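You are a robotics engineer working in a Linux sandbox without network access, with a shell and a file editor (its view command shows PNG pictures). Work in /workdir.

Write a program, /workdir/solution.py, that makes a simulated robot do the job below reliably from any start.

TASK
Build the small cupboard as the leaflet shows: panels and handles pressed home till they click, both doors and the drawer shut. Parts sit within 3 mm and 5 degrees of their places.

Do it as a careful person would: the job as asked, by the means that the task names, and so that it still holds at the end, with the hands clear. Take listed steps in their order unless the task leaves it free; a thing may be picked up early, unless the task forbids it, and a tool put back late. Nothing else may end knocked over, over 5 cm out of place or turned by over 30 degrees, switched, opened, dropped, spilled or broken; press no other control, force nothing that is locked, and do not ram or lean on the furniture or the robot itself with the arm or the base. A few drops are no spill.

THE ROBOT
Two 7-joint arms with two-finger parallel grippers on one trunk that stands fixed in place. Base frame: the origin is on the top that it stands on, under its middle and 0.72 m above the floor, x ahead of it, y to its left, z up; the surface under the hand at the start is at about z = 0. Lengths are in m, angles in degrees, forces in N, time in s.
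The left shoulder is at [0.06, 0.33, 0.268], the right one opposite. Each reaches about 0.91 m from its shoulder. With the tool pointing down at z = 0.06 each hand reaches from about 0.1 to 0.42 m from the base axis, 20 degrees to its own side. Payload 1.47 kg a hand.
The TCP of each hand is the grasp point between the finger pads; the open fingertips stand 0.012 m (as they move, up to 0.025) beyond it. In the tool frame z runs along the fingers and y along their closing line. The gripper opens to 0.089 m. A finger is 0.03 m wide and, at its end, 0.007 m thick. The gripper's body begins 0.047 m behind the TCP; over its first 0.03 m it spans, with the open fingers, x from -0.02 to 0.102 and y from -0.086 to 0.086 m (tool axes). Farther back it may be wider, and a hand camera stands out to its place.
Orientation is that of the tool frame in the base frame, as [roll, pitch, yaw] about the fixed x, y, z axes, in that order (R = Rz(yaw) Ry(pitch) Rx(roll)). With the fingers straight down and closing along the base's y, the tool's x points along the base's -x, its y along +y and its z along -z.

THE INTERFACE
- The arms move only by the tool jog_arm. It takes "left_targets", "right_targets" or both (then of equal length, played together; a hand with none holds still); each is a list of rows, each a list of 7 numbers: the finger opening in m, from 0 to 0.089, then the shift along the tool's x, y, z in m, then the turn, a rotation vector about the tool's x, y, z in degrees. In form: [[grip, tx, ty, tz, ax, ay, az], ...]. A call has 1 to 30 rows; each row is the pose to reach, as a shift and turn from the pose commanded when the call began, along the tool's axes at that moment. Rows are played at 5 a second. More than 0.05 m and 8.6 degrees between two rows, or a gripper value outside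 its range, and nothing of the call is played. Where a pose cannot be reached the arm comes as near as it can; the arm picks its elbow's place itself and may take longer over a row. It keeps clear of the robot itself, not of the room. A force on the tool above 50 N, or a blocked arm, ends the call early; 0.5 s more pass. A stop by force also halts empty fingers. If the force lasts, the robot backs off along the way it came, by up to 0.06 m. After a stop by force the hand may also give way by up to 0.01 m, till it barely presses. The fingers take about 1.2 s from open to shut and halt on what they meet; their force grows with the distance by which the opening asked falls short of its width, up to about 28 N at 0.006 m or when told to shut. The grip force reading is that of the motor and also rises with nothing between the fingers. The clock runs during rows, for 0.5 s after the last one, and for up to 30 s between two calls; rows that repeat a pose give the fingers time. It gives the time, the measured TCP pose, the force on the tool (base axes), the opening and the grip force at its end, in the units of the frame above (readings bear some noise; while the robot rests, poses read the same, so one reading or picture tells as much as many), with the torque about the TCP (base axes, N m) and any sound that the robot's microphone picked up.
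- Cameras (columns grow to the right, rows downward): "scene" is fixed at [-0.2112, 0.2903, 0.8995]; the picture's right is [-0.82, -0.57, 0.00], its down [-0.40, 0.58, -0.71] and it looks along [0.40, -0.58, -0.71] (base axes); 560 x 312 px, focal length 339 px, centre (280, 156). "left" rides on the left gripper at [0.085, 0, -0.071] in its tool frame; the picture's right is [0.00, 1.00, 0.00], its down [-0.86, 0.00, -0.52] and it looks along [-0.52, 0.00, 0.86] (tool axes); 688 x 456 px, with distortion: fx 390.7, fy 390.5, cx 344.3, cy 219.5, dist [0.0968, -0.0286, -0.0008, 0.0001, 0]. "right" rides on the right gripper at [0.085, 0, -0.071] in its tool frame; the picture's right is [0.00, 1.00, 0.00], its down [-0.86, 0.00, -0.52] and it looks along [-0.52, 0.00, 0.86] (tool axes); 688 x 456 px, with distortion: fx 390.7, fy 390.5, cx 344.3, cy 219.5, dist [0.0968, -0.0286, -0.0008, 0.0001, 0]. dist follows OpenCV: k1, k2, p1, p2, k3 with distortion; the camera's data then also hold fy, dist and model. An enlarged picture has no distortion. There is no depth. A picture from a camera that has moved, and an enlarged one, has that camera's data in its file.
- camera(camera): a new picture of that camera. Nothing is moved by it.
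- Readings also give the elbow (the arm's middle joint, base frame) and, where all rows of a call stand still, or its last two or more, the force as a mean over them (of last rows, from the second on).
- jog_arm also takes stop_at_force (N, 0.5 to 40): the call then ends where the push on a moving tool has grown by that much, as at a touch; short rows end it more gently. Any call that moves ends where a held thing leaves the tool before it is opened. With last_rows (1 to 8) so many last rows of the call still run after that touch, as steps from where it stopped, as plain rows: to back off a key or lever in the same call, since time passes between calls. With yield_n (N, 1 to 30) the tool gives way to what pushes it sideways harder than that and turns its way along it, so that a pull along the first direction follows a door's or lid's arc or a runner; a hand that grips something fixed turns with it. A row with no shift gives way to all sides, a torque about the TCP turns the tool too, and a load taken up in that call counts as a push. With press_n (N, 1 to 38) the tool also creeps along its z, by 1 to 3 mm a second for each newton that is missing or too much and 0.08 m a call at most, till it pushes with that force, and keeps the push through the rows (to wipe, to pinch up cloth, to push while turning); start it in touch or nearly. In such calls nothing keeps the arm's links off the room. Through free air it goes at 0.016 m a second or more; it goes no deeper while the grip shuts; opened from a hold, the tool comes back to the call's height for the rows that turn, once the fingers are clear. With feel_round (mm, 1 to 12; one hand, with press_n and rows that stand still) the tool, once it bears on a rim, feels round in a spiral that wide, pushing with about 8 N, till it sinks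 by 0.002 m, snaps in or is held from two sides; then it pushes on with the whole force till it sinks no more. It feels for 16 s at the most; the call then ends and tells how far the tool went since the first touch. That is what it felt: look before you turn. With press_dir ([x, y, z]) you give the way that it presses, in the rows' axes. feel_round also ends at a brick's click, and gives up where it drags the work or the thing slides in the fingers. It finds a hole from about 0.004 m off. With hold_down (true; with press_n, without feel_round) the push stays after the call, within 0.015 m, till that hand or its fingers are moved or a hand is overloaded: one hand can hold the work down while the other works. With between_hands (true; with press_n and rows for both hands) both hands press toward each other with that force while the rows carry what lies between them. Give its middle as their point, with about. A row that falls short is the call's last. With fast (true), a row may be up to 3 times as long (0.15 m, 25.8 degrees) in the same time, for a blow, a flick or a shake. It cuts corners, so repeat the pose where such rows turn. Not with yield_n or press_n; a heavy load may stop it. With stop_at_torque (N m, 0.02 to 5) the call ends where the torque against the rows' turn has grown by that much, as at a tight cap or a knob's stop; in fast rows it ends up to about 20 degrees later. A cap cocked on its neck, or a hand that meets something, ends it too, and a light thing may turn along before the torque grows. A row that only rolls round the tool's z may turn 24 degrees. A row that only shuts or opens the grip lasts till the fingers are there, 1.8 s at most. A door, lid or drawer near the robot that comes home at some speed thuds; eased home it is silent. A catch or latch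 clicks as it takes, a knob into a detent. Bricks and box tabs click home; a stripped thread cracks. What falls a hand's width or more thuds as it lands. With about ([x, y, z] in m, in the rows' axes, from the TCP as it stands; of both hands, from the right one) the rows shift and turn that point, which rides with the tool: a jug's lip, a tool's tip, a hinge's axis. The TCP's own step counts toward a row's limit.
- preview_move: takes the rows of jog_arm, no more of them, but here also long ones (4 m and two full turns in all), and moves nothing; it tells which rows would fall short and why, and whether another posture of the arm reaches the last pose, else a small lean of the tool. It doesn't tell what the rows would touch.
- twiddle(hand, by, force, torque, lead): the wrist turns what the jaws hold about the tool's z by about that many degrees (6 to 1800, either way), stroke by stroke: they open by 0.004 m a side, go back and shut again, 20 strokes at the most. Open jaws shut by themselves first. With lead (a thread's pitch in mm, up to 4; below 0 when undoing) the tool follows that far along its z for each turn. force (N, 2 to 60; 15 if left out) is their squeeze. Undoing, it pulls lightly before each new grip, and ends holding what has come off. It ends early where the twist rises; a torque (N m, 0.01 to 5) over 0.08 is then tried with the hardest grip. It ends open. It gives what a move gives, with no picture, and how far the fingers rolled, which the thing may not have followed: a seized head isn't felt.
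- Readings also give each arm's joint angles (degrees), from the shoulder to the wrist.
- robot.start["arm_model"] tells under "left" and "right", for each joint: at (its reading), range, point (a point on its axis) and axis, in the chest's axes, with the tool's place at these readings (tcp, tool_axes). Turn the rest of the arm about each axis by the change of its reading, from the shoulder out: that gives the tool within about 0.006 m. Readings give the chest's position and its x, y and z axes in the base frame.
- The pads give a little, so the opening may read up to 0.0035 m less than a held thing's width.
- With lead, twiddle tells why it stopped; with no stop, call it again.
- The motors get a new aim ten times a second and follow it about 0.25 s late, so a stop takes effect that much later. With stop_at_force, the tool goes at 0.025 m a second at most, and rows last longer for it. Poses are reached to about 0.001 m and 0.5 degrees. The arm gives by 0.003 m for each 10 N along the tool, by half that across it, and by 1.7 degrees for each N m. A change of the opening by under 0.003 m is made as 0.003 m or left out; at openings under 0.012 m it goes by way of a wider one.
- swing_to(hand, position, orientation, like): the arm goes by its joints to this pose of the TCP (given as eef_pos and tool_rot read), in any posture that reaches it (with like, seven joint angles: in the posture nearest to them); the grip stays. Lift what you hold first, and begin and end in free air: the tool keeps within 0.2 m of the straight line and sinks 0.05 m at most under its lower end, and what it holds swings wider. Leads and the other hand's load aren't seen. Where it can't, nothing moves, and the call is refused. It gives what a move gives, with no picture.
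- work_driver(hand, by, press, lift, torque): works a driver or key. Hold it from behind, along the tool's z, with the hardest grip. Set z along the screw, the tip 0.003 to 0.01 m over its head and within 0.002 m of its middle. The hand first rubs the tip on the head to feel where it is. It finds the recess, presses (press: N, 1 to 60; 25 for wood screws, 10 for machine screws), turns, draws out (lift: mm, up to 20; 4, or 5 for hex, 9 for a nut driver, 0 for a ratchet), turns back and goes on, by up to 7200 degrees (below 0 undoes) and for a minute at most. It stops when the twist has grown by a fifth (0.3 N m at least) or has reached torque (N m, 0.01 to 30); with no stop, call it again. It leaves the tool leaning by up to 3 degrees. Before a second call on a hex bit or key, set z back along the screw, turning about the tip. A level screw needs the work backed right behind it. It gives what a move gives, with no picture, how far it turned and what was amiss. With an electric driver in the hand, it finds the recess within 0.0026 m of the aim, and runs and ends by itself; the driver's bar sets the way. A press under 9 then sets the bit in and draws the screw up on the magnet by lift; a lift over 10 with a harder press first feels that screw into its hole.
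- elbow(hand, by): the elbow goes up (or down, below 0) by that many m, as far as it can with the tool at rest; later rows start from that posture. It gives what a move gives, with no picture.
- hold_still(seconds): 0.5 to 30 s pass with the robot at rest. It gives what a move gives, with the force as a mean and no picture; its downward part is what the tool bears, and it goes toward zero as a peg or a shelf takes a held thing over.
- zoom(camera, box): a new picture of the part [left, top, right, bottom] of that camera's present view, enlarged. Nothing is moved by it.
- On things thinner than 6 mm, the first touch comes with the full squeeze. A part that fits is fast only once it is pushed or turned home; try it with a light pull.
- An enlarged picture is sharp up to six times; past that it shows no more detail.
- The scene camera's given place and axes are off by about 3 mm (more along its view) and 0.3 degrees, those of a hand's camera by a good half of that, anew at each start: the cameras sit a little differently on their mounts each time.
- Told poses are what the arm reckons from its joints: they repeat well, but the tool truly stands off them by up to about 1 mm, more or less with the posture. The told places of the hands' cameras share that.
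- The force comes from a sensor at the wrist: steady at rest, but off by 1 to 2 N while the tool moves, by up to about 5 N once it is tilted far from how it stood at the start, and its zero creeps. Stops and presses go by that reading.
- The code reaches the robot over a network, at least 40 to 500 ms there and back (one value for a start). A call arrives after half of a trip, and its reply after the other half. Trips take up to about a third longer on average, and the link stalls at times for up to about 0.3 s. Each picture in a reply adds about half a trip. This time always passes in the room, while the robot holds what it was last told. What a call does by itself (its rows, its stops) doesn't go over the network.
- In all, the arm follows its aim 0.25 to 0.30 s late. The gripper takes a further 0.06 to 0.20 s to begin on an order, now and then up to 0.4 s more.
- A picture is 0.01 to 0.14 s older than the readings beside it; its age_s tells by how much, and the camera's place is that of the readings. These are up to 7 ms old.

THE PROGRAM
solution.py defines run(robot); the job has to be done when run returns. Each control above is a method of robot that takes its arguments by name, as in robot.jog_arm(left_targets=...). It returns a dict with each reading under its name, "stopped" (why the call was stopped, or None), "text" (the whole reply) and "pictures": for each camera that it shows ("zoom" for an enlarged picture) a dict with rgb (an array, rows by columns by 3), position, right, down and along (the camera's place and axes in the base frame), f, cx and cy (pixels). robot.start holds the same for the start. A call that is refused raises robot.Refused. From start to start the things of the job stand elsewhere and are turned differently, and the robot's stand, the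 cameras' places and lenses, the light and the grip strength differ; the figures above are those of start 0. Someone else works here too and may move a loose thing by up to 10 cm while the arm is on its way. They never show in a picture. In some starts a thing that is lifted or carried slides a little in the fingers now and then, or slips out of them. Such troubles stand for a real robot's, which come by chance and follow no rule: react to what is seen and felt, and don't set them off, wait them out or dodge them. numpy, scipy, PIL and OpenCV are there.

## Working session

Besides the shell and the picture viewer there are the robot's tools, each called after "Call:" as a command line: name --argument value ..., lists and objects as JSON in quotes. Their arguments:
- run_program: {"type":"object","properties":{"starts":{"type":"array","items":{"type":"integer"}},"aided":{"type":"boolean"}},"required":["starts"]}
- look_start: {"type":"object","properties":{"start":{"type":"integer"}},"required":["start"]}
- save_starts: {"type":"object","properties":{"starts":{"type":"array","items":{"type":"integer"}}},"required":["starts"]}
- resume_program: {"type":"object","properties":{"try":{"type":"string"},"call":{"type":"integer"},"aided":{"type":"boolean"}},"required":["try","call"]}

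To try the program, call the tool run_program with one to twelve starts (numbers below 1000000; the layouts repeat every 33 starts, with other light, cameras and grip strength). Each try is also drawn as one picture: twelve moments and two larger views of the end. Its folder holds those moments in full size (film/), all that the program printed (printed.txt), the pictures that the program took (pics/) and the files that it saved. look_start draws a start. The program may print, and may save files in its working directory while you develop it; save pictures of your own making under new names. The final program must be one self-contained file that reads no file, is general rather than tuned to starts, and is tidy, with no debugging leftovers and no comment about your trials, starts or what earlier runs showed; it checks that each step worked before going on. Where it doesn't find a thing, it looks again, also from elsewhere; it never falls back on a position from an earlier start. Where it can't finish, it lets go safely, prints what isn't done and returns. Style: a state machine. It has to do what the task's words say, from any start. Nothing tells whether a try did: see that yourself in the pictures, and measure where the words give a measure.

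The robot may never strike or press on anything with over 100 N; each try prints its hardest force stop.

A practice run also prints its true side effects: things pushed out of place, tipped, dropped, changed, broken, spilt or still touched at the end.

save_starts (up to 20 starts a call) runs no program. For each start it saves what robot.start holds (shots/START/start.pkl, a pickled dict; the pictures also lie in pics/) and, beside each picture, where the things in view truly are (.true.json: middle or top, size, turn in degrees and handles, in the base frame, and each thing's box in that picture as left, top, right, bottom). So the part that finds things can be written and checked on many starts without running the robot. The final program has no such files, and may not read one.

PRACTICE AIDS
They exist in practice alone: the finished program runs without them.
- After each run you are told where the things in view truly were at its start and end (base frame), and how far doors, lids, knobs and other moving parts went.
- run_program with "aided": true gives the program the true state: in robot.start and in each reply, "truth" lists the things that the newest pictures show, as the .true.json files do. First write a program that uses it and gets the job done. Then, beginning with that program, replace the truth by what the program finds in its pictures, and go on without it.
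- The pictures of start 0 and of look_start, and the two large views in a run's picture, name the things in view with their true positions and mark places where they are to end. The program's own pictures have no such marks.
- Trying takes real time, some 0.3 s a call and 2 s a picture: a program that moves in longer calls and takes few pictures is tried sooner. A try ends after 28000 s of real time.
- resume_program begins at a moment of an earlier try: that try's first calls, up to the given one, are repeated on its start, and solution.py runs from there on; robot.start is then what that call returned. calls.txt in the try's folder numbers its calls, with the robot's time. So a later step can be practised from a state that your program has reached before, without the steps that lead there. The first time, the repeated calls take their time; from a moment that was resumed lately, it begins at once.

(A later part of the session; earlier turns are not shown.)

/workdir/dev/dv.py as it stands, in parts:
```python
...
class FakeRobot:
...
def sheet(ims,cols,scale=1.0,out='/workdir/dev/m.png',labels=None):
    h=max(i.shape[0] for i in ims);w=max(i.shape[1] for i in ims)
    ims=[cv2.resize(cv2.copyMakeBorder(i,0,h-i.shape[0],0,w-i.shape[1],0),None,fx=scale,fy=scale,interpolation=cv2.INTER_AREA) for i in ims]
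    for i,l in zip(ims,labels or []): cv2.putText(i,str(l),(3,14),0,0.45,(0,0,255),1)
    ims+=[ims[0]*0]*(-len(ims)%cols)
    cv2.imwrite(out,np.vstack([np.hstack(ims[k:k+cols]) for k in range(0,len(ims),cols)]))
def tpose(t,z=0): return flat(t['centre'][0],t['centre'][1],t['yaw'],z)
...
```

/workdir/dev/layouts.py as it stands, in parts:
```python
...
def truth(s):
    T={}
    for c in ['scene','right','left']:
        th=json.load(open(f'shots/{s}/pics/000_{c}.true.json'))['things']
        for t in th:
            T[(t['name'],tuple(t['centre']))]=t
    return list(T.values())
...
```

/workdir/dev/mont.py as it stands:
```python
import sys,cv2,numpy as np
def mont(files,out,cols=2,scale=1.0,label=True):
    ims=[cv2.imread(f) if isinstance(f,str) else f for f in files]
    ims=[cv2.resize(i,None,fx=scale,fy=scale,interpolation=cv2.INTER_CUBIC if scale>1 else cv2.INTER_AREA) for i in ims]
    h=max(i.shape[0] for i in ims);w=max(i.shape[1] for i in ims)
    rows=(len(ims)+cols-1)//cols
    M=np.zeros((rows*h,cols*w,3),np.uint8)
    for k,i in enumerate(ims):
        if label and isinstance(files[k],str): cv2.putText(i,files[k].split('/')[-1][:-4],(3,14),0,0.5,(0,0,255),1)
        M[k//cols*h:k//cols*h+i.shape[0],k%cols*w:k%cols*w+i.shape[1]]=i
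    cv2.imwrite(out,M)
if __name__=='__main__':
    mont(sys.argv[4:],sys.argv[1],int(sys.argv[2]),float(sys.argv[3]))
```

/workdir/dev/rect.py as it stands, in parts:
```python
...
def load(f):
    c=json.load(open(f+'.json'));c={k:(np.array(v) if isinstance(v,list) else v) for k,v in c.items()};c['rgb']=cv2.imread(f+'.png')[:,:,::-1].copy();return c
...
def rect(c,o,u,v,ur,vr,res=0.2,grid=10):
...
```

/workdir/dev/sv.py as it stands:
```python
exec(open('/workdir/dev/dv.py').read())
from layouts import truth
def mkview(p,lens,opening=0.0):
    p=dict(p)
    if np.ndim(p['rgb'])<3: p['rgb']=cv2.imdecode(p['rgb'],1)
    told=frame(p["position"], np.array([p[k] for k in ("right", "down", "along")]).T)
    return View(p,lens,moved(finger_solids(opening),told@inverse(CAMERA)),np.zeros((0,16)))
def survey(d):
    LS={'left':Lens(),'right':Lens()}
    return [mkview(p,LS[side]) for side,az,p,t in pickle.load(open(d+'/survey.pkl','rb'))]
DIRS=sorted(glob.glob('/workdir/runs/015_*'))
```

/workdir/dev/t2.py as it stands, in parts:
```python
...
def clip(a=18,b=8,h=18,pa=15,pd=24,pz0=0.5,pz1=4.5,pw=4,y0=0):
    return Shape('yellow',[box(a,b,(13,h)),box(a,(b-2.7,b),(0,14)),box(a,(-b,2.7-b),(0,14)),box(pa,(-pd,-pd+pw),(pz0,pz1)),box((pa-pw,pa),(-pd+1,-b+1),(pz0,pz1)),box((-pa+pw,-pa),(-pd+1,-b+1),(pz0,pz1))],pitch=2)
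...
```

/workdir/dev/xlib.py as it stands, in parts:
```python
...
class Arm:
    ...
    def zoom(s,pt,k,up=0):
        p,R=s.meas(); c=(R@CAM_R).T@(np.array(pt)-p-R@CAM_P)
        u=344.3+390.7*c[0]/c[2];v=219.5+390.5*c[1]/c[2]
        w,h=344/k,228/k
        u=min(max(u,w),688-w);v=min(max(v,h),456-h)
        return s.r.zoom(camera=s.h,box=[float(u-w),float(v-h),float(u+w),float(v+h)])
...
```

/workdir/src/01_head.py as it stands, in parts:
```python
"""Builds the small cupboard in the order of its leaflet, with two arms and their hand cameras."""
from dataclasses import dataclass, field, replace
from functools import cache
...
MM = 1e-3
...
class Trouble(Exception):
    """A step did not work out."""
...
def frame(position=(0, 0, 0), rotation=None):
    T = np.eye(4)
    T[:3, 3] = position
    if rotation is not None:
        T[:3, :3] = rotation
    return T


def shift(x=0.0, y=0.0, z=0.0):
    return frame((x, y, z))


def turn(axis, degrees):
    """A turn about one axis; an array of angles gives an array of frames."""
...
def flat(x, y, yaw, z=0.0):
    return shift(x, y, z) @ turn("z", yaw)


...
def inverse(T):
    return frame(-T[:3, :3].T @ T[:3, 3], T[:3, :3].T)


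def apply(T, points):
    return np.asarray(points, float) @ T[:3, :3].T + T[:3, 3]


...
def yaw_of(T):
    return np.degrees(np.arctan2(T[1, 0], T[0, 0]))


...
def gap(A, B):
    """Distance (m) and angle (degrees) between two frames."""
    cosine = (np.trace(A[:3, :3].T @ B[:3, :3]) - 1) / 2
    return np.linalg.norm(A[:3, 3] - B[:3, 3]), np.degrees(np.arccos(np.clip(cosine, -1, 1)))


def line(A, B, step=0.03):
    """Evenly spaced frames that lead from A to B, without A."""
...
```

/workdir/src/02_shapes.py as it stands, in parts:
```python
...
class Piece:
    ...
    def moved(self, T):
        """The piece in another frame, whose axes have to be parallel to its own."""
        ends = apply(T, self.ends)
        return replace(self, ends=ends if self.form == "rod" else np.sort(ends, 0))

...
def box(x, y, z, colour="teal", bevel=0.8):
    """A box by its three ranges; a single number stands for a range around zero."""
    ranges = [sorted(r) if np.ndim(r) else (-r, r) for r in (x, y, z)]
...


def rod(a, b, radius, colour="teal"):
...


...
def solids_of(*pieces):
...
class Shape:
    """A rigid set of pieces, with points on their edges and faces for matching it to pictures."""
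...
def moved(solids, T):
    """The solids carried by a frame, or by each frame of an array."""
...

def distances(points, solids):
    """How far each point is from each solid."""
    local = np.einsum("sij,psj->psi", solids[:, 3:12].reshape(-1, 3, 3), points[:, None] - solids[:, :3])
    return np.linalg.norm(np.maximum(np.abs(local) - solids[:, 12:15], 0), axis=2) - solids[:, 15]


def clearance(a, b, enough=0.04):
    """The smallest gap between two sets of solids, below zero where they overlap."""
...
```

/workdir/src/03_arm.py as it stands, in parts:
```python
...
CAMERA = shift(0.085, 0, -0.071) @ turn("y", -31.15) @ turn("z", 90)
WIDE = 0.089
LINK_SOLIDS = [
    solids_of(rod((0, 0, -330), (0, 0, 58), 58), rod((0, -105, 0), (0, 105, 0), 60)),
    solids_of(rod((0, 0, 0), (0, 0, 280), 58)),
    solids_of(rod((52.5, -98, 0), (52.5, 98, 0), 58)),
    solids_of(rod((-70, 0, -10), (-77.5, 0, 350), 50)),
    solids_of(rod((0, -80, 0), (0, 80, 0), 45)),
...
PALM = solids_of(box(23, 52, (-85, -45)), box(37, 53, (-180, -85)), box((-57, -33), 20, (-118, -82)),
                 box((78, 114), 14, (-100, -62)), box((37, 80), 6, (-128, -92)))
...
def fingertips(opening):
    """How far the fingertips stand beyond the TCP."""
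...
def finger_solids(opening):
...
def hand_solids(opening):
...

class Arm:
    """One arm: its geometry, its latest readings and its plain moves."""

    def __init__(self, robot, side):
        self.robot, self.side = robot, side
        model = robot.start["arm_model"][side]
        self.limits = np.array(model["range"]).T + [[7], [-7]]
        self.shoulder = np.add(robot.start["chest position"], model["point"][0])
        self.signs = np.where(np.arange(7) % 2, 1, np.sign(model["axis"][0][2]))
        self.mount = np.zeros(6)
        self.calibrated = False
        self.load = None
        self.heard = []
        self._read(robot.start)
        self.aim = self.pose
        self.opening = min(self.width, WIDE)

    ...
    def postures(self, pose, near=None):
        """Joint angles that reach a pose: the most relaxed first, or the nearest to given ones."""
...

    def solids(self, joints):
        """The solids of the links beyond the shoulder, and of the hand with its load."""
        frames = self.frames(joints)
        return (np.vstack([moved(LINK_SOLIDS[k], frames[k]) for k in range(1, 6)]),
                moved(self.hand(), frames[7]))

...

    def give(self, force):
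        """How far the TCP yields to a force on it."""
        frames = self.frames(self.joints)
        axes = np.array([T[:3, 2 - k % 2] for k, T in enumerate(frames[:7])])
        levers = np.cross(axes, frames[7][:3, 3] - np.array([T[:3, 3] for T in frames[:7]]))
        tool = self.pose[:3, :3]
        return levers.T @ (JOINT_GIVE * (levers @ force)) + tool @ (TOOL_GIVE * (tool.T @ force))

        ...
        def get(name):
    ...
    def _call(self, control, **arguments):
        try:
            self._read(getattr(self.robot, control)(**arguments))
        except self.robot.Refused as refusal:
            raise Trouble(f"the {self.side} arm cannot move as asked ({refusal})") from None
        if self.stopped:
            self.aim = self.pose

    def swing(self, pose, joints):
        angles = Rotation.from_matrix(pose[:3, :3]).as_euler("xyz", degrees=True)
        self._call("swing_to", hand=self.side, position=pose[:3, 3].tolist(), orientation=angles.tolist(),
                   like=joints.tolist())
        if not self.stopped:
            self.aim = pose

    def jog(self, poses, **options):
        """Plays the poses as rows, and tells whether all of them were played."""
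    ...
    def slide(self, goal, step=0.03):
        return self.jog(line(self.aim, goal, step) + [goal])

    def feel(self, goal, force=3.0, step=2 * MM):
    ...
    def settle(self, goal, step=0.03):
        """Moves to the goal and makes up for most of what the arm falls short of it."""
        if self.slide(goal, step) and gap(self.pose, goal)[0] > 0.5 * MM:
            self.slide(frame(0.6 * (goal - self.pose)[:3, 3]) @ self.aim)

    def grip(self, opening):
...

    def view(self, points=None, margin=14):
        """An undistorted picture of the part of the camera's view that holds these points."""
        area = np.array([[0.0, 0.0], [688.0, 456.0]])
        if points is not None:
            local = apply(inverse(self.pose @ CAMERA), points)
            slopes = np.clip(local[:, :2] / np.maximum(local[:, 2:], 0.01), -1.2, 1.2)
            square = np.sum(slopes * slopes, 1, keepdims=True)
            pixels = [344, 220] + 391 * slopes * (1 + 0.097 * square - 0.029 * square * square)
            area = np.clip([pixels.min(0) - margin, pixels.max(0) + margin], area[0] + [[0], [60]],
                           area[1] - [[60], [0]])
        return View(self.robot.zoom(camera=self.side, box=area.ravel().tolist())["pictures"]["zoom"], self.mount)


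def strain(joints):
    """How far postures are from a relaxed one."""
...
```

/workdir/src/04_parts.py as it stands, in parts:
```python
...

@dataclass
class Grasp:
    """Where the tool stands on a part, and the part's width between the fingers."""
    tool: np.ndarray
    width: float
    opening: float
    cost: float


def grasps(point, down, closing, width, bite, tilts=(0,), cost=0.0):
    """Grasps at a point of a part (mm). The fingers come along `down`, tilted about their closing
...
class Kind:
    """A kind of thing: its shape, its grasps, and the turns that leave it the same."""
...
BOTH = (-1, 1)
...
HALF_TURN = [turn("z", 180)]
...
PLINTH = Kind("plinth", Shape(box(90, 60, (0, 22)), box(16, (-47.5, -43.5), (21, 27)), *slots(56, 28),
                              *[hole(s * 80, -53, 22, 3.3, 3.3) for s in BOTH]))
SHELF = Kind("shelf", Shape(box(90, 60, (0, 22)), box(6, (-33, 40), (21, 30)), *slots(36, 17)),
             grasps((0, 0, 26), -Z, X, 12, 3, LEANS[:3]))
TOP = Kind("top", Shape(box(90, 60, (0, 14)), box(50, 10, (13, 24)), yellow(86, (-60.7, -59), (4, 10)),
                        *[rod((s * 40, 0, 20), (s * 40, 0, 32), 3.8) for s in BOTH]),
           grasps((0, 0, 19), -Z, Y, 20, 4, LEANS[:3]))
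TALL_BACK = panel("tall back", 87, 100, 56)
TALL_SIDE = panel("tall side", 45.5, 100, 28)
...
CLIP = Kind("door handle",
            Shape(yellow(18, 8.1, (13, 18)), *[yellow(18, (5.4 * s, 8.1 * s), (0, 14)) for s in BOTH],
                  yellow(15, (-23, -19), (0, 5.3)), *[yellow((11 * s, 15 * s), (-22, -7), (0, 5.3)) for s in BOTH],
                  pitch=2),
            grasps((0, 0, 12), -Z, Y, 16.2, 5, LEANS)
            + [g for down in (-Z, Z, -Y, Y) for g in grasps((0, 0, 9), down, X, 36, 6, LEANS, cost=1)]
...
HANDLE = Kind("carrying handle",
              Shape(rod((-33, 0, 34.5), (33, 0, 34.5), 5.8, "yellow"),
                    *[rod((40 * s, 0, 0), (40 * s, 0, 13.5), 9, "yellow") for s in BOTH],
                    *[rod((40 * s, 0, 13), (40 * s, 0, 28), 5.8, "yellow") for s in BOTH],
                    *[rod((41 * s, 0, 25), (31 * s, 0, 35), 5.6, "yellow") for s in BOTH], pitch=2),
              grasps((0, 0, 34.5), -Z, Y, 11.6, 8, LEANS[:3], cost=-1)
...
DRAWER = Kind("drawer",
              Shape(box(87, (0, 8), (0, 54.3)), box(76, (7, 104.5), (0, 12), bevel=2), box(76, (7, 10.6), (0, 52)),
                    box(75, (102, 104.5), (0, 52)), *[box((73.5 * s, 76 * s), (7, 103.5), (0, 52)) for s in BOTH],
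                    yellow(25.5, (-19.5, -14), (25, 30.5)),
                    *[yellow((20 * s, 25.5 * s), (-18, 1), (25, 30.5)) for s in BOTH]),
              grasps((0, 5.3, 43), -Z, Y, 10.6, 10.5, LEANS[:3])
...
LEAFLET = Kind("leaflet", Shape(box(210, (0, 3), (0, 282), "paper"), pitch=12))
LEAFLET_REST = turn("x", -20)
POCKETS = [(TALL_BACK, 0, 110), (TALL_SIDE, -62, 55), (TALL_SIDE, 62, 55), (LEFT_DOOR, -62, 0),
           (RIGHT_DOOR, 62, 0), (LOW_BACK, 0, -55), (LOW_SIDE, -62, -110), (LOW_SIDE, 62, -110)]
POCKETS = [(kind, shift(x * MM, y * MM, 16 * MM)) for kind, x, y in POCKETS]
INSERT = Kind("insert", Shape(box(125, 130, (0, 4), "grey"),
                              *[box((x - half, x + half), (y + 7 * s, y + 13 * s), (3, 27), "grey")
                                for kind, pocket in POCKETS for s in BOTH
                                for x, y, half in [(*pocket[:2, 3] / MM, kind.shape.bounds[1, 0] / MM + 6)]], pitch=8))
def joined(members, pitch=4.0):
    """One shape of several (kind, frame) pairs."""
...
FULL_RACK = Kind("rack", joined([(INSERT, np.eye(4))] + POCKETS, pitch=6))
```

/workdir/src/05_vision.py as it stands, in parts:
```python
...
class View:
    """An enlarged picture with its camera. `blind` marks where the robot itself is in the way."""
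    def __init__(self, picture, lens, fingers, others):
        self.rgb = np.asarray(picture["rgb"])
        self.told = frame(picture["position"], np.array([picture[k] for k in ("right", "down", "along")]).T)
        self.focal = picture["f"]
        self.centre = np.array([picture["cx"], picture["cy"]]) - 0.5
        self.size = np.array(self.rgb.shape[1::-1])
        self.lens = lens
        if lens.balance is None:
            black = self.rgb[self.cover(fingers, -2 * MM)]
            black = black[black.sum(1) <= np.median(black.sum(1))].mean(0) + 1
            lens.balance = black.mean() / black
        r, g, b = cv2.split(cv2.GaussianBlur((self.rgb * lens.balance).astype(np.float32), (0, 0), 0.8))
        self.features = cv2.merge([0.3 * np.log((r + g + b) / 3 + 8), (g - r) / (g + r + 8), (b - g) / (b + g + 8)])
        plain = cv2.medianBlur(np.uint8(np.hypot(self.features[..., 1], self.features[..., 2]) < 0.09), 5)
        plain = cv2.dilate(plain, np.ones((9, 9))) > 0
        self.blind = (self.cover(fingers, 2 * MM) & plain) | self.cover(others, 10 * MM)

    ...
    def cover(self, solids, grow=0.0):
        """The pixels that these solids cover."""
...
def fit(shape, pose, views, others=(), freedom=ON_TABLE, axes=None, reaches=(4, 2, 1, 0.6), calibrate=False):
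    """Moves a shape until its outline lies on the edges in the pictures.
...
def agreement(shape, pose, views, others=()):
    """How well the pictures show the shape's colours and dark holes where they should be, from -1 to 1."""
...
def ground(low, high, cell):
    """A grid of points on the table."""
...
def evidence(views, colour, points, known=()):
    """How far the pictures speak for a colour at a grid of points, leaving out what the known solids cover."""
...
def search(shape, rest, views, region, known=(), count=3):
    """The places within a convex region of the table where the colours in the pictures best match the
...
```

View /workdir/dev/m.png

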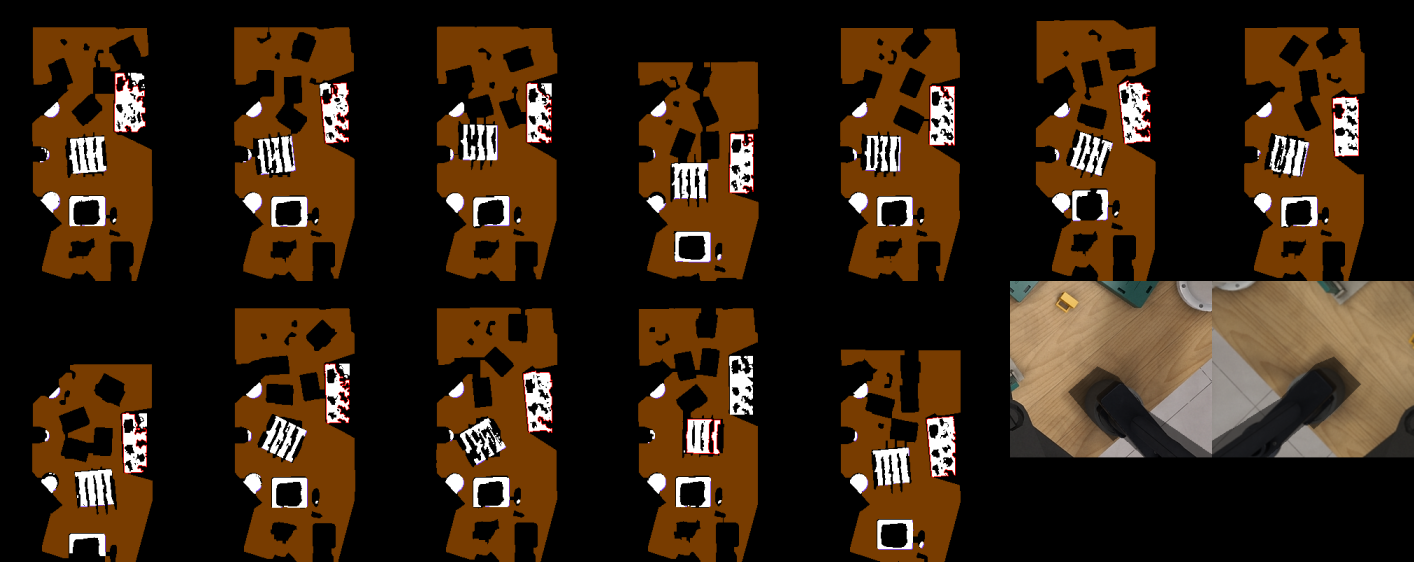

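```bash
cd /workdir
python - <<'E'
s=open('src/03_arm.py').read()
s=s.replace('''        self.mount = np.zeros(6)
        self.calibrated = False
''','''        self.lens = Lens()
''')
a=s.index("    def solids(self, joints):"); b=s.index("    def give(")
s=s[:a]+'''    def links(self, joints):
        """The solids of the links beyond the shoulder."""
        frames = self.frames(joints)
        return np.vstack([moved(LINK_SOLIDS[k], frames[k]) for k in range(1, 6)])

    def trunk(self, joints):
        """The solids of the shoulder and the upper arm, which the hand has to keep clear of."""
        frames = self.frames(joints)
        return np.vstack([moved(LINK_SOLIDS[k], frames[k]) for k in range(2)])

    def hand(self):
        """The solids of the hand and its load, in the tool's frame."""
        if self.load is None:
            return hand_solids(self.opening)
        return np.vstack([hand_solids(self.width), moved(self.load.thing.kind.shape.solids, self.load.seat)])

'''+s[b:]
s=s.replace('''        if self.stopped:
            self.aim = self.pose

    def swing''','''        if self.stopped:
            self.aim = self.pose
        if self.load is not None and self.width < self.load.grasp.width - 5 * MM:
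            thing, self.load = self.load.thing, None
            thing.pose, thing.lost = self.pose.copy(), True
            raise Trouble(f"the {thing.kind.name} slipped out of the fingers")

    def swing''')
s=s.replace('''        if not self.stopped:
            self.aim = pose

    def jog''','''        if self.stopped:
            raise Trouble(f"the {self.side} arm was stopped on its way ({self.stopped})")
        self.aim = pose

    def jog''')
s=s.replace('''        return self.jog(line(self.aim, goal, step) + [goal])
''','''        if not self.jog(line(self.aim, goal, step) + [goal]):
            raise Trouble(f"the {self.side} arm was stopped on its way ({self.stopped})")
''')
s=s.replace('''        if self.slide(goal, step) and gap(self.pose, goal)[0] > 0.5 * MM:
''','''        self.slide(goal, step)
        if gap(self.pose, goal)[0] > 0.5 * MM:
''')
s=s.replace('''    def view(self, points=None, margin=14):
        """An undistorted picture of the part of the camera's view that holds these points."""''','''    def picture(self, points=None, margin=20):
        """An undistorted picture of the part of the camera's view that holds these points."""''')
s=s.replace('''        return View(self.robot.zoom(camera=self.side, box=area.ravel().tolist())["pictures"]["zoom"], self.mount)''','''        return self.robot.zoom(camera=self.side, box=area.ravel().tolist())["pictures"]["zoom"]''')
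lens='''@dataclass
class Lens:
    """What is learnt about a hand camera: its error on its mount and its colour balance."""
    mount: np.ndarray = field(default_factory=lambda: np.zeros(6))
    balance: np.ndarray = None
    calibrated: bool = False


'''
s=s.replace("class Arm:",lens+"class Arm:")
open('src/03_arm.py','w').write(s)
s=open('src/05_vision.py').read()
s=s.replace(lens,'')
s=s.replace('''        if lens.balance is None:
            black = self.rgb[self.cover(fingers, -2 * MM)]
''','''        if lens.balance is None:
            black = self.rgb[self.cover(fingers[[0, 1, 4, 5]], -1.5 * MM)]
''')
open('src/05_vision.py','w').write(s)
s=open('src/02_shapes.py').read()
s=s.replace('''def distances(points, solids):''','''def lowest(solids):
    return np.min(solids[:, 2] - np.sum(np.abs(solids[:, 5:12:3]) * solids[:, 12:15], 1) - solids[:, 15])


def distances(points, solids):''')
open('src/02_shapes.py','w').write(s)
E
cat > src/06_world.py <<'E'
# ---------------------------------------------------------------- the room, and moving about in it

MAST = solids_of(rod((0, 0, -50), (0, 0, 20), 45),
                 *[rod((-20 * k, 0, 100 * k), (-20 * k - 35, 0, 100 * k + 175), 28) for k in range(7)])
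TABLE = solids_of(box(2000, 2000, (-500, 0)))


@dataclass(eq=False)
class Thing:
    """Something on the table. `pocket` is its frame in the insert while it stands there."""
    kind: Kind
    pose: np.ndarray
    pocket: np.ndarray = None
    lost: bool = False
    seen_by: Arm = None

    @property
    def solids(self):
        return moved(self.kind.shape.solids, self.pose)

    @property
    def corners(self):
        return apply(self.pose, self.kind.shape.corners)

    @property
    def middle(self):
        return apply(self.pose, self.kind.shape.middle)


@dataclass
class Load:
    """A thing in the hand; `seat` is its frame in the tool's."""
    thing: Thing
    grasp: Grasp
    seat: np.ndarray


def looking(target, distance, azimuth, tilt=31.15):
    """The tool's pose for a camera that looks at the target from the given side."""
    camera = frame(target) @ turn("z", azimuth) @ turn("y", tilt) @ shift(z=distance)
    return camera @ turn("x", 180) @ turn("z", 90) @ inverse(CAMERA)


def around(arm, azimuth, distance):
    """A point on the table, by its bearing and distance from an arm's base."""
    return apply(flat(*arm.shoulder[:2], azimuth), (distance, 0, 0))


class World:
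    """The arms and the things around them. Plans and makes moves that touch nothing."""

    def __init__(self, robot):
        self.arms = self.left, self.right = Arm(robot, "left"), Arm(robot, "right")
        self.things = []
        self.fixed = np.vstack([TABLE, MAST])
        self.floor = 0.27
        self.parked = {}
        for arm, azimuth in zip(self.arms, (85, -85)):
            self.parked[arm] = arm.postures(looking(around(arm, azimuth, 0.22), 0.6, azimuth))[0]

    def other(self, arm):
        return self.left if arm is self.right else self.right

    def standing(self, without=()):
        held = [arm.load.thing for arm in self.arms if arm.load]
        return [thing for thing in self.things if not thing.lost and thing not in (*without, *held)]

    def body(self, arm, joints):
        return np.vstack([arm.trunk(joints), arm.links(joints), moved(arm.hand(), arm.frames(joints)[7])])

    def obstacles(self, arm, without=(), planning=False):
        """All that an arm has to avoid. For planning, the other arm counts as parked."""
        other = self.other(arm)
        body = self.body(other, self.parked[other] if planning else other.joints)
        return np.vstack([self.fixed, body, *[thing.solids for thing in self.standing(without)]])

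    def view(self, arm, points=None):
        others = np.vstack([MAST, arm.trunk(arm.joints)[:2], self.body(self.other(arm), self.other(arm).joints)])
        return View(arm.picture(points), arm.lens, moved(finger_solids(arm.width), arm.pose), others)

    def follow(self, arm, poses, hand, obstacles, like=None):
        """Joint angles that take the arm through these poses in one posture with its links clear, or None."""
        for joints in arm.postures(poses[0], like)[:4]:
            chain = [joints]
            for pose in poses[1:]:
                chain += [q for q in arm.postures(pose, chain[-1])[:1] if np.abs(q - chain[-1]).max() < 50]
            if len(chain) == len(poses) and all(
                    clearance(arm.links(q), obstacles) > 0.012 and clearance(moved(hand, pose), arm.trunk(q)) > 0.008
                    for q, pose in zip(chain, poses)):
                return chain
        return None

    def _sweep(self, arm, stops, obstacles):
        """Whether the arm can swing through these joint angles, with its hand above all low things."""
        hand = arm.hand()
        for a, b in zip(stops, stops[1:]):
            for joints in np.linspace(a, b, int(np.abs(b - a)[:6].max() / 4 + abs(b - a)[6] / 15) + 2):
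                solids = moved(hand, arm.frames(joints)[7])
                if (lowest(solids) < self.floor - 0.015 or clearance(solids, obstacles) < 0.015
                        or clearance(arm.links(joints), obstacles) < 0.012
                        or clearance(solids, arm.trunk(joints)) < 0.006):
                    return False
        return True

    def _swing(self, arm, stops, end):
        for a, b in zip(stops, stops[1:]):
            for joints in np.linspace(a, b, int(np.abs(b - a)[[0, 2, 4]].max() / 70) + 2)[1:]:
                arm.swing(end if np.allclose(joints, stops[-1]) else arm.frames(joints)[7], joints)

    def travel(self, arm, goal, like=None, alone=True):
        """Takes the hand to the goal: straight if that is near and free, else up, over and down."""
        if alone:
            self.park(self.other(arm))
        obstacles, hand = self.obstacles(arm), arm.hand()
        distance, angle = gap(arm.aim, goal)
        if distance < 0.16 and angle < 35 and (like is None or np.abs(like - arm.joints).max() < 45):
            way = line(arm.aim, goal)
            if clearance(moved(hand, way), obstacles) > 0.004 and self.follow(arm, way, hand, obstacles, arm.joints):
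                return arm.slide(goal)

        def raised(pose, extra):
            return shift(z=max(0, self.floor - lowest(moved(hand, pose))) + extra) @ pose

        for up, down in sorted(product((0, 0.05, 0.12, 0.2), repeat=2), key=sum):
            start, end = raised(arm.aim, up), raised(goal, down)
            leaving = arm.postures(start, arm.joints)[:1] if gap(start, arm.aim)[0] > MM else [arm.joints]
            coming = self.follow(arm, [goal, end], hand, obstacles, like)
            if not (len(leaving) and coming) or clearance(moved(hand, line(goal, end)), obstacles) < 0.002:
                continue
            for lift in (0, 12, 28):
                middle = [(leaving[0] + coming[1]) / 2 - lift * np.eye(7)[1]] if lift else []
                if self._sweep(arm, [leaving[0], *middle, coming[1]], obstacles):
                    if gap(start, arm.aim)[0] > MM:
                        arm.slide(start)
                    self._swing(arm, [arm.joints, *middle, coming[1]], end)
                    return arm.slide(goal) if gap(end, goal)[0] > 0 else None
        raise Trouble(f"the {arm.side} arm finds no free way")

    def park(self, arm):
        """Puts an arm aside, if need be after the other one."""
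        if np.abs(arm.joints - self.parked[arm]).max() > 20:
            for mover in (arm, self.other(arm), arm):
                with suppress(Trouble):
                    self.travel(mover, mover.frames(self.parked[mover])[7], self.parked[mover], alone=False)
                    if mover is arm:
                        return
            raise Trouble(f"the {arm.side} arm cannot get out of the way")


E
cat > src/07_sight.py <<'E'
# ---------------------------------------------------------------- finding things

BOARDS = (PLINTH, SHELF, TOP)
ROUGH = (6, 3, 2)


def square(centre, half):
    return centre[:2] + half * np.array(list(product(BOTH, BOTH)))


class Sight(World):
    """Finds the things with the hand cameras and keeps track of them."""

    def __init__(self, robot):
        super().__init__(robot)
        self.table = self.bare = self.insert = self.cupboard = None

    def overview(self, height=0.6, offset=0):
        """Pictures of the whole table within reach, from above."""
        views = []
        for arm, azimuth in ((self.left, 15), (self.left, -40), (self.right, 45), (self.right, -5), (self.right, -55)):
            with suppress(Trouble):
                arm.grip(0)
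                self.travel(arm, looking(around(arm, azimuth + offset, 0.4), height, azimuth + offset, -3))
                views.append(self.view(arm))
        if not views:
            raise Trouble("the table cannot be looked over")
        return views

    def map_room(self, views):
        """Finds the table's outline, its bare wood and the leaflet."""
        grid = ground((-0.3, -1.1), (1.1, 0.9), 5 * MM)
        wood = cv2.morphologyEx(np.uint8(evidence(views, "wood", grid) > 0.5), cv2.MORPH_OPEN, np.ones((7, 7)))
        hull = ConvexHull(grid[wood > 0][:, :2])
        self.table = hull.points[hull.vertices]
        inland = np.max(np.insert(grid[..., :2], 2, 1, axis=2) @ hull.equations.T, 2) < -0.04
        self.bare = grid, wood
        white = np.uint8((evidence(views, "grey", grid) > 0) & inland)
        found = [(0.3, None)]
        for contour in cv2.findContours(white, cv2.RETR_EXTERNAL, cv2.CHAIN_APPROX_SIMPLE)[0]:
            ring = np.array([grid[i, j] for j, i in cv2.approxPolyDP(cv2.convexHull(contour), 3, True)[:, 0]])
            for a, b in zip(ring, np.roll(ring, -1, 0)):
                if np.linalg.norm(b - a) > 0.3 and np.cross(b - a, a)[2] > 0:
                    guess = flat(*(a + b)[:2] / 2, np.degrees(np.arctan2(*(b - a)[1::-1]))) @ LEAFLET_REST
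                    found.append(fit(LEAFLET.shape, guess, views, reaches=(24, 12, 6, 4))[::-1])
        leaflet = max(found, key=lambda pair: pair[0])[1]
        wall = self.table[:, 0].max() / MM + 30
        self.fixed = np.vstack([TABLE, MAST, solids_of(box((wall, wall + 500), 2000, (0, 2000)))])
        if leaflet is not None:
            self.things.append(Thing(LEAFLET, leaflet))
            back = leaflet @ shift(z=0.282) @ turn("x", 40)
            self.fixed = np.vstack([self.fixed, moved(solids_of(box(210, (0, 3), (-282, 0))), back)])
            self.floor = 0.15

    def candidates(self, kinds, views, region, without=(), count=3, rests=None, reaches=(4, 2, 1, 0.6)):
        """The likeliest things of these kinds in a region of the table, the best first, each with its merit."""
        standing = self.standing(without)
        known = np.vstack([MAST] + [thing.solids for thing in standing])
        others = [(thing.kind.shape, thing.pose) for thing in standing]
        found = []
        for kind in kinds:
            guesses = [guess for rest in rests or kind.rests()
                       for guess in search(kind.shape, rest, views, region, known, count)]
            for score, pose in sorted(guesses, key=lambda guess: -guess[0])[:2 * count]:
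                if score > 0.3:
                    pose, share = fit(kind.shape, pose, views, others, reaches=reaches)
                    found.append(((score + share + agreement(kind.shape, pose, views, others)) / 3, Thing(kind, pose)))
        return sorted(found, key=lambda pair: -pair[0])

    def count(self, kind):
        return sum(thing.kind is kind for thing in self.things)

    def survey(self, attempt):
        """Looks the table over, and tells the names of the parts that are still missing."""
        views = self.overview(0.6 - 0.04 * attempt, 12 * attempt * (-1) ** attempt)
        if not self.count(LEAFLET):
            self.map_room(views)
        upright = [np.eye(4)]
        if self.insert is None:
            for merit, rack in self.candidates([FULL_RACK], views, self.table, (), 2, upright, ROUGH)[:1]:
                if merit > 0.5:
                    self.insert = Thing(INSERT, rack.pose)
                    self.things += [self.insert] + [Thing(kind, rack.pose @ pocket, pocket) for kind, pocket in POCKETS]
        for kind, number in ((DRAWER, 1), (HANDLE, 1), (CLIP, 2)):
            if self.count(kind) < number:
                rests = None if attempt or kind is HANDLE else upright
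                for merit, thing in self.candidates([kind], views, self.table, (), 4 * number, rests, ROUGH):
                    if merit > 0.55 and self.count(kind) < number and self.vacant(thing):
                        self.things.append(thing)
        boards = []
        for merit, board in self.candidates([PLAIN_BOARD], views, self.table, (), 10, upright, ROUGH):
            if merit > 0.45 and self.vacant(board):
                self.things.append(board)
                boards.append(board)
        for board in boards:
            kinds = [kind for kind in BOARDS if not self.count(kind)]
            with suppress(Trouble):
                if kinds:
                    self.recognise(board, kinds, upright)
        self.things = [thing for thing in self.things if thing.kind is not PLAIN_BOARD]
        self.cupboard = next((thing for thing in self.things if thing.kind is PLINTH), None)
        wanted = [kind for kind, _ in POCKETS] + [*BOARDS, DRAWER, HANDLE, CLIP, CLIP]
        return sorted({kind.name for kind in wanted if self.count(kind) < wanted.count(kind)})

    def vacant(self, thing):
        return all(clearance(thing.solids, other.solids) > -3 * MM for other in self.standing([thing]))

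    def vantages(self, thing, arms=None, distance=None):
        """Arms and poses for a close look at a thing from its four sides, the easiest first."""
        corners = thing.corners
        target = np.r_[thing.middle[:2], max(corners[:, 2].max() - 0.03, 0.01)]
        distance = distance or np.clip(0.14 + 0.8 * np.ptp(corners[:, :2], axis=0).max(), 0.2, 0.31)
        found = []
        for arm, side in product(arms or self.arms, (20, 110, 200, 290)):
            obstacles, hand = self.obstacles(arm, planning=True), hand_solids(WIDE)
            for tilt, lower in ((31.15, 0), (12, 0), (45, 0.02)):
                pose = looking(target, distance + lower, yaw_of(thing.pose) + side, tilt)
                chain = clearance(moved(hand, pose), obstacles) > 0.02 and self.follow(arm, [pose], hand, obstacles)
                if chain:
                    effort = np.abs(chain[0] - arm.joints).max() / 200 + strain(chain[0]) + (tilt != 31.15)
                    found.append((effort + (side % 180 < 90), arm, pose, chain[0]))
                    break
        return [entry[1:] for entry in sorted(found, key=lambda entry: entry[0])]

    def look(self, arm, pose, joints, points=None):
        arm.grip(WIDE)
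        self.travel(arm, pose, joints)
        return self.view(arm, points)

    def recognise(self, thing, kinds, rests=None):
        """Looks at a thing from one side after the other, until it is plain what it is and how it lies."""
        views, region = [], square(thing.middle, 0.03)
        for arm, pose, joints in self.vantages(thing)[:3]:
            views.append(self.look(arm, pose, joints, apply(frame(thing.middle), 1.3 * (thing.corners - thing.middle))))
            found = self.candidates(kinds, views, region, [thing], 2, rests, (5, 2.5, 1.2))
            if not found or found[0][0] < 0.5:
                break
            merit, best = found[0]
            rivals = [m for m, t in found[1:] if t.kind is not best.kind or not same(t.kind, t.pose, best.pose)]
            if merit > max(0.68, 0.05 + max(rivals, default=0)):
                thing.kind, thing.pose, thing.lost = best.kind, best.pose, False
                return
        raise Trouble(f"the {kinds[0].name} is not recognised")

    def calibrate(self, arm):
        """Finds how the camera sits on its mount, from pictures of one thing from all sides."""
        if not arm.lens.calibrated:
            options = [(self.vantages(thing, [arm]), thing) for thing in self.standing() if
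                       thing is self.cupboard or thing.kind in BOARDS]
            vantages, thing = max(options, key=lambda option: (min(len(option[0]), 3), option[1] is self.cupboard))
            vantages.sort(key=lambda vantage: vantage[2][6])
            views = [self.look(*vantage, thing.corners) for vantage in vantages]
            if len(views) > 1:
                pose, share = fit(thing.kind.shape, thing.pose, views, self.blockers(thing), calibrate=True)
                if share < 0.6:
                    arm.lens.mount[:] = 0
                    self.find(thing)
                    raise Trouble(f"the {thing.kind.name} is not where it was")
                thing.pose, thing.seen_by = pose, arm
            arm.lens.calibrated = True

    def blockers(self, *without):
        """The things that may hide others, with what the hands hold."""
        return ([(thing.kind.shape, thing.pose) for thing in self.standing(without)]
                + [(arm.load.thing.kind.shape, arm.pose @ arm.load.seat) for arm in self.arms
                   if arm.load and arm.load.thing not in without])

    def observe(self, thing, arm):
        """Fits a thing to a new picture from where the hand is, and tells whether it was there."""
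        view, others = self.view(arm, thing.corners), self.blockers(thing)
        if thing.pocket is None:
            pose, share = fit(thing.kind.shape, thing.pose, [view], others, reaches=(6, 3, 1.5, 0.6))
        else:
            fits = [fit(thing.kind.shape, start, [view], others, (0.3, 0.05, 0, 0.5, 0, 0.2), thing.pose)
                    for lean in (0, -3.5, 3.5, -7, 7) for start in [self.insert.pose @ thing.pocket @ turn("x", lean)]]
            pose, share = max(fits, key=lambda pair: pair[1])
        seen = share > 0.5 and agreement(thing.kind.shape, pose, [view], others) > 0.5
        if seen:
            thing.pose, thing.seen_by = pose, arm
        return seen

    def inspect(self, thing, arm):
        """Measures where a thing stands with this arm's camera."""
        for vantage in self.vantages(thing, [arm])[:2]:
            arm.grip(WIDE)
            self.travel(*vantage)
            if self.observe(thing, arm):
                return
        self.find(thing)
        raise Trouble(f"the {thing.kind.name} was not where it had been")

    def find(self, thing):
        """Searches for a thing that is not where it was: close by first, then over the whole table."""
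        near = thing.pose[:3, 3] * [1, 1, 0]
        thing.lost, thing.pocket, thing.seen_by = True, None, None
        for attempt in range(4):
            if attempt < 2:
                spot = Thing(PLAIN_BOARD, flat(*near[:2], 45 * attempt))
                views = [self.look(*vantage) for vantage in self.vantages(spot, distance=0.45)[:2]]
            else:
                views = self.overview(0.68 - 0.04 * attempt, 12 * (attempt - 2))
            region = square(near, 0.25) if attempt < 2 else self.table
            for merit, found in self.candidates([thing.kind], views, region, (), 3, None, ROUGH)[:3]:
                if merit > 0.45:
                    thing.pose, thing.lost = found.pose, False
                    with suppress(Trouble):
                        return self.recognise(thing, [thing.kind])
                    thing.lost = True
        raise Trouble(f"the {thing.kind.name} is not to be found")


def same(kind, a, b):
    """Whether two poses put a part in about the same place."""
    return any(distance < 0.01 and angle < 20 for distance, angle in (gap(a @ twin, b) for twin in kind.twins))


E
python - <<'E'
s=open('/workdir/src/01_head.py').read()
s=s.replace("from dataclasses","from contextlib import suppress\nfrom dataclasses")
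open('/workdir/src/01_head.py','w').write(s)
s=open('/workdir/src/04_parts.py').read()
s=s.replace('TALL_BACK = panel','PLAIN_BOARD = Kind("board", Shape(box(90, 60, (0, 20))), (), HALF_TURN)\nTALL_BACK = panel')
open('/workdir/src/04_parts.py','w').write(s)
E
```

```text
(no output)
```

```bash
cd /workdir && cat > src/08_plan.py <<'E'
# ---------------------------------------------------------------- the leaflet's steps, and which hand takes what

def mm(x=0.0, y=0.0, z=0.0):
    return shift(x * MM, y * MM, z * MM)


@dataclass(eq=False)
class Step:
    """A part's seat in the cupboard, the way to it (shifts in the cupboard's axes), the hardest push
    that it may need, and the points of the part on which fingertips can press it home."""
    kind: Kind
    seat: np.ndarray
    way: tuple
    push: float = 0.0
    spots: tuple = ()


def steps_of_leaflet():
    def panels(back, side, z, top):
        spots = [(0, 0, top + 8)]
        return [Step(back, mm(0, 52, z), (mm(z=35), mm(z=14)), 32, spots)] + [
            Step(side, mm(82 * s, 0, z) @ turn("z", 90), (mm(0, -7, top + 30), mm(0, -7, 14), mm(z=14)), 32, spots)
            for s in BOTH]

    return [*panels(TALL_BACK, TALL_SIDE, 22, 100),
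            *[Step(kind, mm(43 * s, -53, 22), (mm(3 * s, -7, 130), mm(3 * s, -7, 14), mm(z=14)))
              for kind, s in zip((LEFT_DOOR, RIGHT_DOOR), BOTH)],
            *[Step(CLIP, mm(25.75 * s, -53, 102.4), (mm(z=50), mm(z=26)), 32, [(0, 0, 18)]) for s in BOTH],
            Step(SHELF, mm(z=122), (mm(z=35), mm(z=14)), 42, [(0, 30, 30), (-75, 0, 22), (75, 0, 22)]),
            *panels(LOW_BACK, LOW_SIDE, 144, 55),
            Step(TOP, mm(z=199), (mm(z=35), mm(z=14)), 42, [(0, 45, 14), (-72, 0, 14), (72, 0, 14)]),
            Step(HANDLE, mm(z=223), (mm(z=35), mm(z=14)), 25, [(0, 0, 40), (-30, 0, 40), (30, 0, 40)]),
            Step(DRAWER, mm(0, -87, 144), (mm(0, -95, 25), mm(0, -90, 1.5), mm(0, -55, 1.5)))]


@dataclass
class Move:
    """One carry: by which arm and grasp, from which posture to which, and to where."""
    arm: Arm
    grasp: Grasp
    taking: np.ndarray
    putting: np.ndarray
    goal: np.ndarray
    final: bool


class Planner(Sight):
    """Chooses arms and grasps, and places to set a part down where it has to be taken anew."""

    def holds(self, thing, pose, way=(mm(z=90),)):
        """The arms and grasps that can take or leave a thing at a pose, each with its cost and posture."""
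        result = {}
        for arm in self.arms:
            obstacles = self.obstacles(arm, [thing], planning=True)
            if clearance(moved(thing.kind.shape.solids, way[0] @ pose), obstacles) < 5 * MM:
                continue
            for index, grasp in enumerate(thing.kind.grasps):
                tool, hand = pose @ grasp.tool, hand_solids(grasp.opening)
                poses = [tool, tool @ mm(z=-25), tool @ mm(z=-50), *[T @ tool for T in way[::-1]]]
                solids = moved(hand, poses)
                if lowest(solids) > 0.5 * MM and clearance(solids, obstacles) > 0.5 * MM:
                    chain = self.follow(arm, [tool, *poses[2:]], hand, obstacles)
                    if chain:
                        result[arm, index] = (grasp.cost + max(map(strain, chain)), chain[0])
        return result

    def layovers(self, thing):
        """Poses in which a part can be left for a while: in a free pocket, or on bare table."""
        taken = [other.pocket for other in self.standing([thing]) if other.pocket is not None]
        poses = [self.insert.pose @ pocket @ twin for kind, pocket in POCKETS for twin in (np.eye(4), *HALF_TURN)
                 if kind is thing.kind and not any(pocket is other for other in taken)]
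        grid, wood = self.bare
        radius = np.linalg.norm(np.ptp(thing.kind.shape.bounds, axis=0)) / 2 + 0.02
        roomy = cv2.distanceTransform(np.pad(wood[1:-1, 1:-1], 1), cv2.DIST_L2, 5) * 5 * MM > radius
        spots = grid[::4, ::4][roomy[::4, ::4]]
        spots = spots[distances(spots, np.vstack([t.solids for t in self.standing([thing])])).min(1) > radius]
        reaches = [np.linalg.norm(spots[:, :2] - arm.shoulder[:2], axis=1) for arm in self.arms]
        for index in {np.argmin(cost) for cost in (*[abs(r - 0.38) for r in reaches], np.maximum(*reaches))}:
            for rest, yaw in product(thing.kind.rests(), range(0, 360, 45)):
                poses.append(flat(*spots[index, :2], yaw) @ frame(-apply(rest, thing.kind.shape.middle) * [1, 1, 0]) @ rest)
        return poses

    def seats(self, thing, step):
        """The ways of holding a part at its seat, for each of the turns that leave it the same."""
        axes = frame(rotation=self.cupboard.pose[:3, :3])
        way = [axes @ T @ inverse(axes) for T in step.way]
        poses = [self.cupboard.pose @ step.seat @ twin for twin in thing.kind.twins]
        return [(pose, self.holds(thing, pose, way)) for pose in poses]

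    def plan(self, thing, step):
        """The next carry that brings a part towards its seat."""
        def cheapest(holds, targets):
            offers = [(holds[key][0] + there[key][0] + 0.2 * (key[0] is not self.cupboard.seen_by), key, pose, there)
                      for pose, there in targets for key in holds if key in there]
            return min(offers, key=lambda offer: offer[0], default=None)

        here, targets, stations = self.holds(thing, thing.pose), self.seats(thing, step), []
        for hops in range(4):
            if offer := cheapest(here, targets):
                _, key, pose, there = offer
                return Move(key[0], thing.kind.grasps[key[1]], here[key][1], there[key][1], pose, hops == 0)
            stations = stations or [(pose, self.holds(thing, pose)) for pose in self.layovers(thing)]
            targets = [(pose, {key: (cost + offer[0], joints) for key, (cost, joints) in holds.items()})
                       for pose, holds in stations if (offer := cheapest(holds, targets))]
        raise Trouble(f"no hand can bring the {thing.kind.name} to its seat")


E
cat > dev/t13.py <<'E'
# offline feasibility of all steps on all layouts
exec(open('/workdir/dev/dv.py').read())
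from layouts import truth
import os
def alltruth(s):
    T={}
    for t in truth(s): T[(t['name'],tuple(t['centre']))]=t
    for d in glob.glob('/workdir/runs/01[45]_*'):
        if int(d.split('start')[1])%33==s:
            for x in pickle.load(open(d+'/survey.pkl','rb')):
                for t in x[3] or []: T.setdefault((t['name'],tuple(t['centre'])),t)
    return list(T.values())
def world_of(s):
    W=Planner(FakeRobot(s)); W.floor=.15; TT=alltruth(s); names={'small cupboard plinth':PLINTH,'small cupboard shelf':SHELF,'small cupboard top':TOP,'small drawer':DRAWER,'door handle':CLIP,'carrying handle':HANDLE,'packing insert':INSERT,'small cupboard leaflet':LEAFLET}
    for t in TT:
        k=names.get(t['name'])
        if k is None: continue
        T=tpose(t)
        if k is DRAWER: T=T@mm(0,-42.4)
        if k is CLIP: T=T@mm(0,7.5)
        if k is HANDLE: T=T@mm(0,20,10.9)@turn('x',98.5)
        if k is LEAFLET: T=T@mm(0,-96)@LEAFLET_REST
        if any(o.kind is k and gap(o.pose,T)[0]<.01 for o in W.things): continue
        W.things.append(Thing(k,T))
    g=lambda k:next((t for t in W.things if t.kind is k),None)
    W.insert,W.cupboard=g(INSERT),g(PLINTH)
    if W.insert is None or W.cupboard is None: return None
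    if g(LEAFLET) is None:
        xs=max(t.corners[:,0].max() for t in W.things if abs(t.middle[1]-W.cupboard.middle[1])<.3)
        W.things.append(Thing(LEAFLET,flat(min(.57,max(.51,xs+.02)),W.cupboard.middle[1],-90)@LEAFLET_REST))
    W.things+=[Thing(k,W.insert.pose@p,p) for k,p in POCKETS]
    W.fixed=np.vstack([TABLE,MAST,solids_of(box((810,1300),2000,(0,2000)))])
    grid=ground((-0.3,-1.1),(1.1,0.9),5*MM); ymin=min(t.corners[:,1].min() for t in W.things)-.03
    W.bare=grid,np.uint8((grid[...,0]>.1)&(grid[...,0]<.55)&(grid[...,1]>ymin)&(grid[...,1]<W.insert.middle[1]+.25))
    return W
if __name__=='__main__':
  for s in map(int,sys.argv[1:]) if sys.argv[1:] else range(33):
    W=world_of(s)
    if W is None: print(s,'incomplete'); continue
    out=f'{s:2d} P {W.cupboard.pose[0,3]:.2f},{W.cupboard.pose[1,3]:.2f},{yaw_of(W.cupboard.pose):.0f}: '; members=[(PLINTH,np.eye(4))]; t0=time.time()
    for st in steps_of_leaflet():
        th=next((t for t in W.things if t.kind is st.kind),None)
        if th is None: out+='? '
        else:
            try:
                for k in range(4):
                    m=W.plan(th,st); out+=m.arm.side[0].upper()+('%.0f'%(m.grasp.cost*10) if m.grasp.cost else '')+(' ' if m.final else '>'); W.cupboard.seen_by=m.arm
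                    if m.final: break
                    th.pose=m.goal
            except Trouble as e: out+=f'[{st.kind.name} here={len(W.holds(th,th.pose))} seat={[len(h) for p,h in W.seats(th,st)]}] '
            W.things.remove(th)
        members.append((st.kind,st.seat)); W.cupboard.kind=Kind('cupboard',joined(members))
    print(out,'%.0fs'%(time.time()-t0),flush=True)
E
python dev/t13.py
```

```text
 0 P 0.32,-0.31,137: R R L R R R R R R R R R [carrying handle here=0 seat=[13, 13]] R>R48  10s
 1 P 0.34,-0.25,34: R L L R R R R R10 R R R R [carrying handle here=0 seat=[14, 14]] R48  5s
2 incompleteTraceback (most recent call last):
  File "/workdir/dev/t13.py", line 47, in <module>
    m=W.plan(th,st); out+=m.arm.side[0].upper()+('%.0f'%(m.grasp.cost*10) if m.grasp.cost else '')+(' ' if m.final else '>'); W.cupboard.seen_by=m.arm
  File "<string>", line 102, in plan
  File "<string>", line 78, in layovers
    return _wrapfunc(a, 'argmin', axis=axis, out=out, **kwds)
    return bound(*args, **kwds)
ValueError: attempt to get argmin of an empty sequence
```

```bash
cd /workdir && ls runs/013_start7/pics | head -30; python - <<'E'
exec(open('/workdir/dev/sv.py').read())
import rect
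v=survey(DIRS[0])[1]; T=v.told@inverse(CAMERA); P=v.pose
c=dict(rgb=cv2.convertScaleAbs(v.rgb,alpha=2.2),position=P[:3,3],right=P[:3,0],down=P[:3,1],along=P[:3,2],f=v.focal,cx=v.centre[0]+.5,cy=v.centre[1]+.5)
ims=[rect.rect(c,apply(T,(x,0,0.0243)),T[:3,1],T[:3,2],(-70,70),(-90,15),0.25,10)[0] for x in (0.015,0.006)]
sheet(ims,2)
E
cat dev/x9.py
```

```text
000_left.json
000_left.png
000_right.json
000_right.png
000_scene.json
000_scene.png
008_zoom.json
008_zoom.png
010_zoom.json
010_zoom.png
013_zoom.json
013_zoom.png
018_zoom.json
018_zoom.png
019_left.json
019_left.png
def run(robot):
    L,R=Arm(robot,'left'),Arm(robot,'right')
    log=[]
    mv(R,[0.3,-0.4,0.35],down(180)); mv(L,[0.35,0.3,0.35],down(180))
    for tag,yaw in (('front',270),('side',180)):
        mv(R,[0.35,-0.15,0.25],down(yaw))
        Rl=down(-90,58.85)
        p=np.array([0.35,0.5,0.37])-Rl@CAM_P
        mv(L,p,Rl); print(J(L))
        for g in ((0.089,0.035,0.01) if tag=='front' else (0.01,)):
            R.go(R.p,g=g,hold=6)
            log.append((tag,g,tool(R),robot.zoom(camera='left',box=[170,105,520,335])['pictures']['zoom']))
    log.append(('all',0,tool(R),robot.camera(camera='left')['pictures']['left']))
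    print(J(R))
    pickle.dump(log,open('grip.pkl','wb'))
```

View /workdir/dev/m.png

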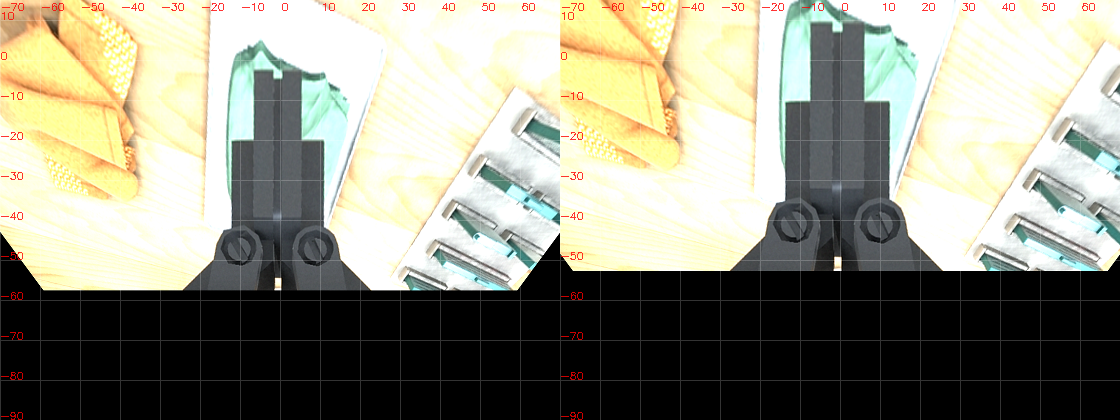

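```bash
cd /workdir && python - <<'E'
exec(open('/workdir/dev/sv.py').read())
import rect
L=pickle.load(open('runs/013_start7/grip.pkl','rb')); ims=[]
for tag,g,T,p in L[1:3]:
    c={k:(np.array(v) if isinstance(v,(list,tuple)) else v) for k,v in p.items()}
    im,raw,a,b=rect.rect(c,apply(T,(0,0,fingertips(g))),T[:3,1],T[:3,2],(-80,80),(-120,10),0.25,10)
    for s in np.vstack([finger_solids(g),PALM[:2]]):
        lo,hi=(s[:3]-s[12:15])*1000,(s[:3]+s[12:15])*1000; t=fingertips(g)*1000
        cv2.rectangle(im,(int((lo[1]+80)*4),int((10-lo[2]+t)*4)),(int((hi[1]+80)*4),int((10-hi[2]+t)*4)),(0,255,0),1)
    ims.append(im)
sheet(ims,2)
E
```

```text
(no output)
```

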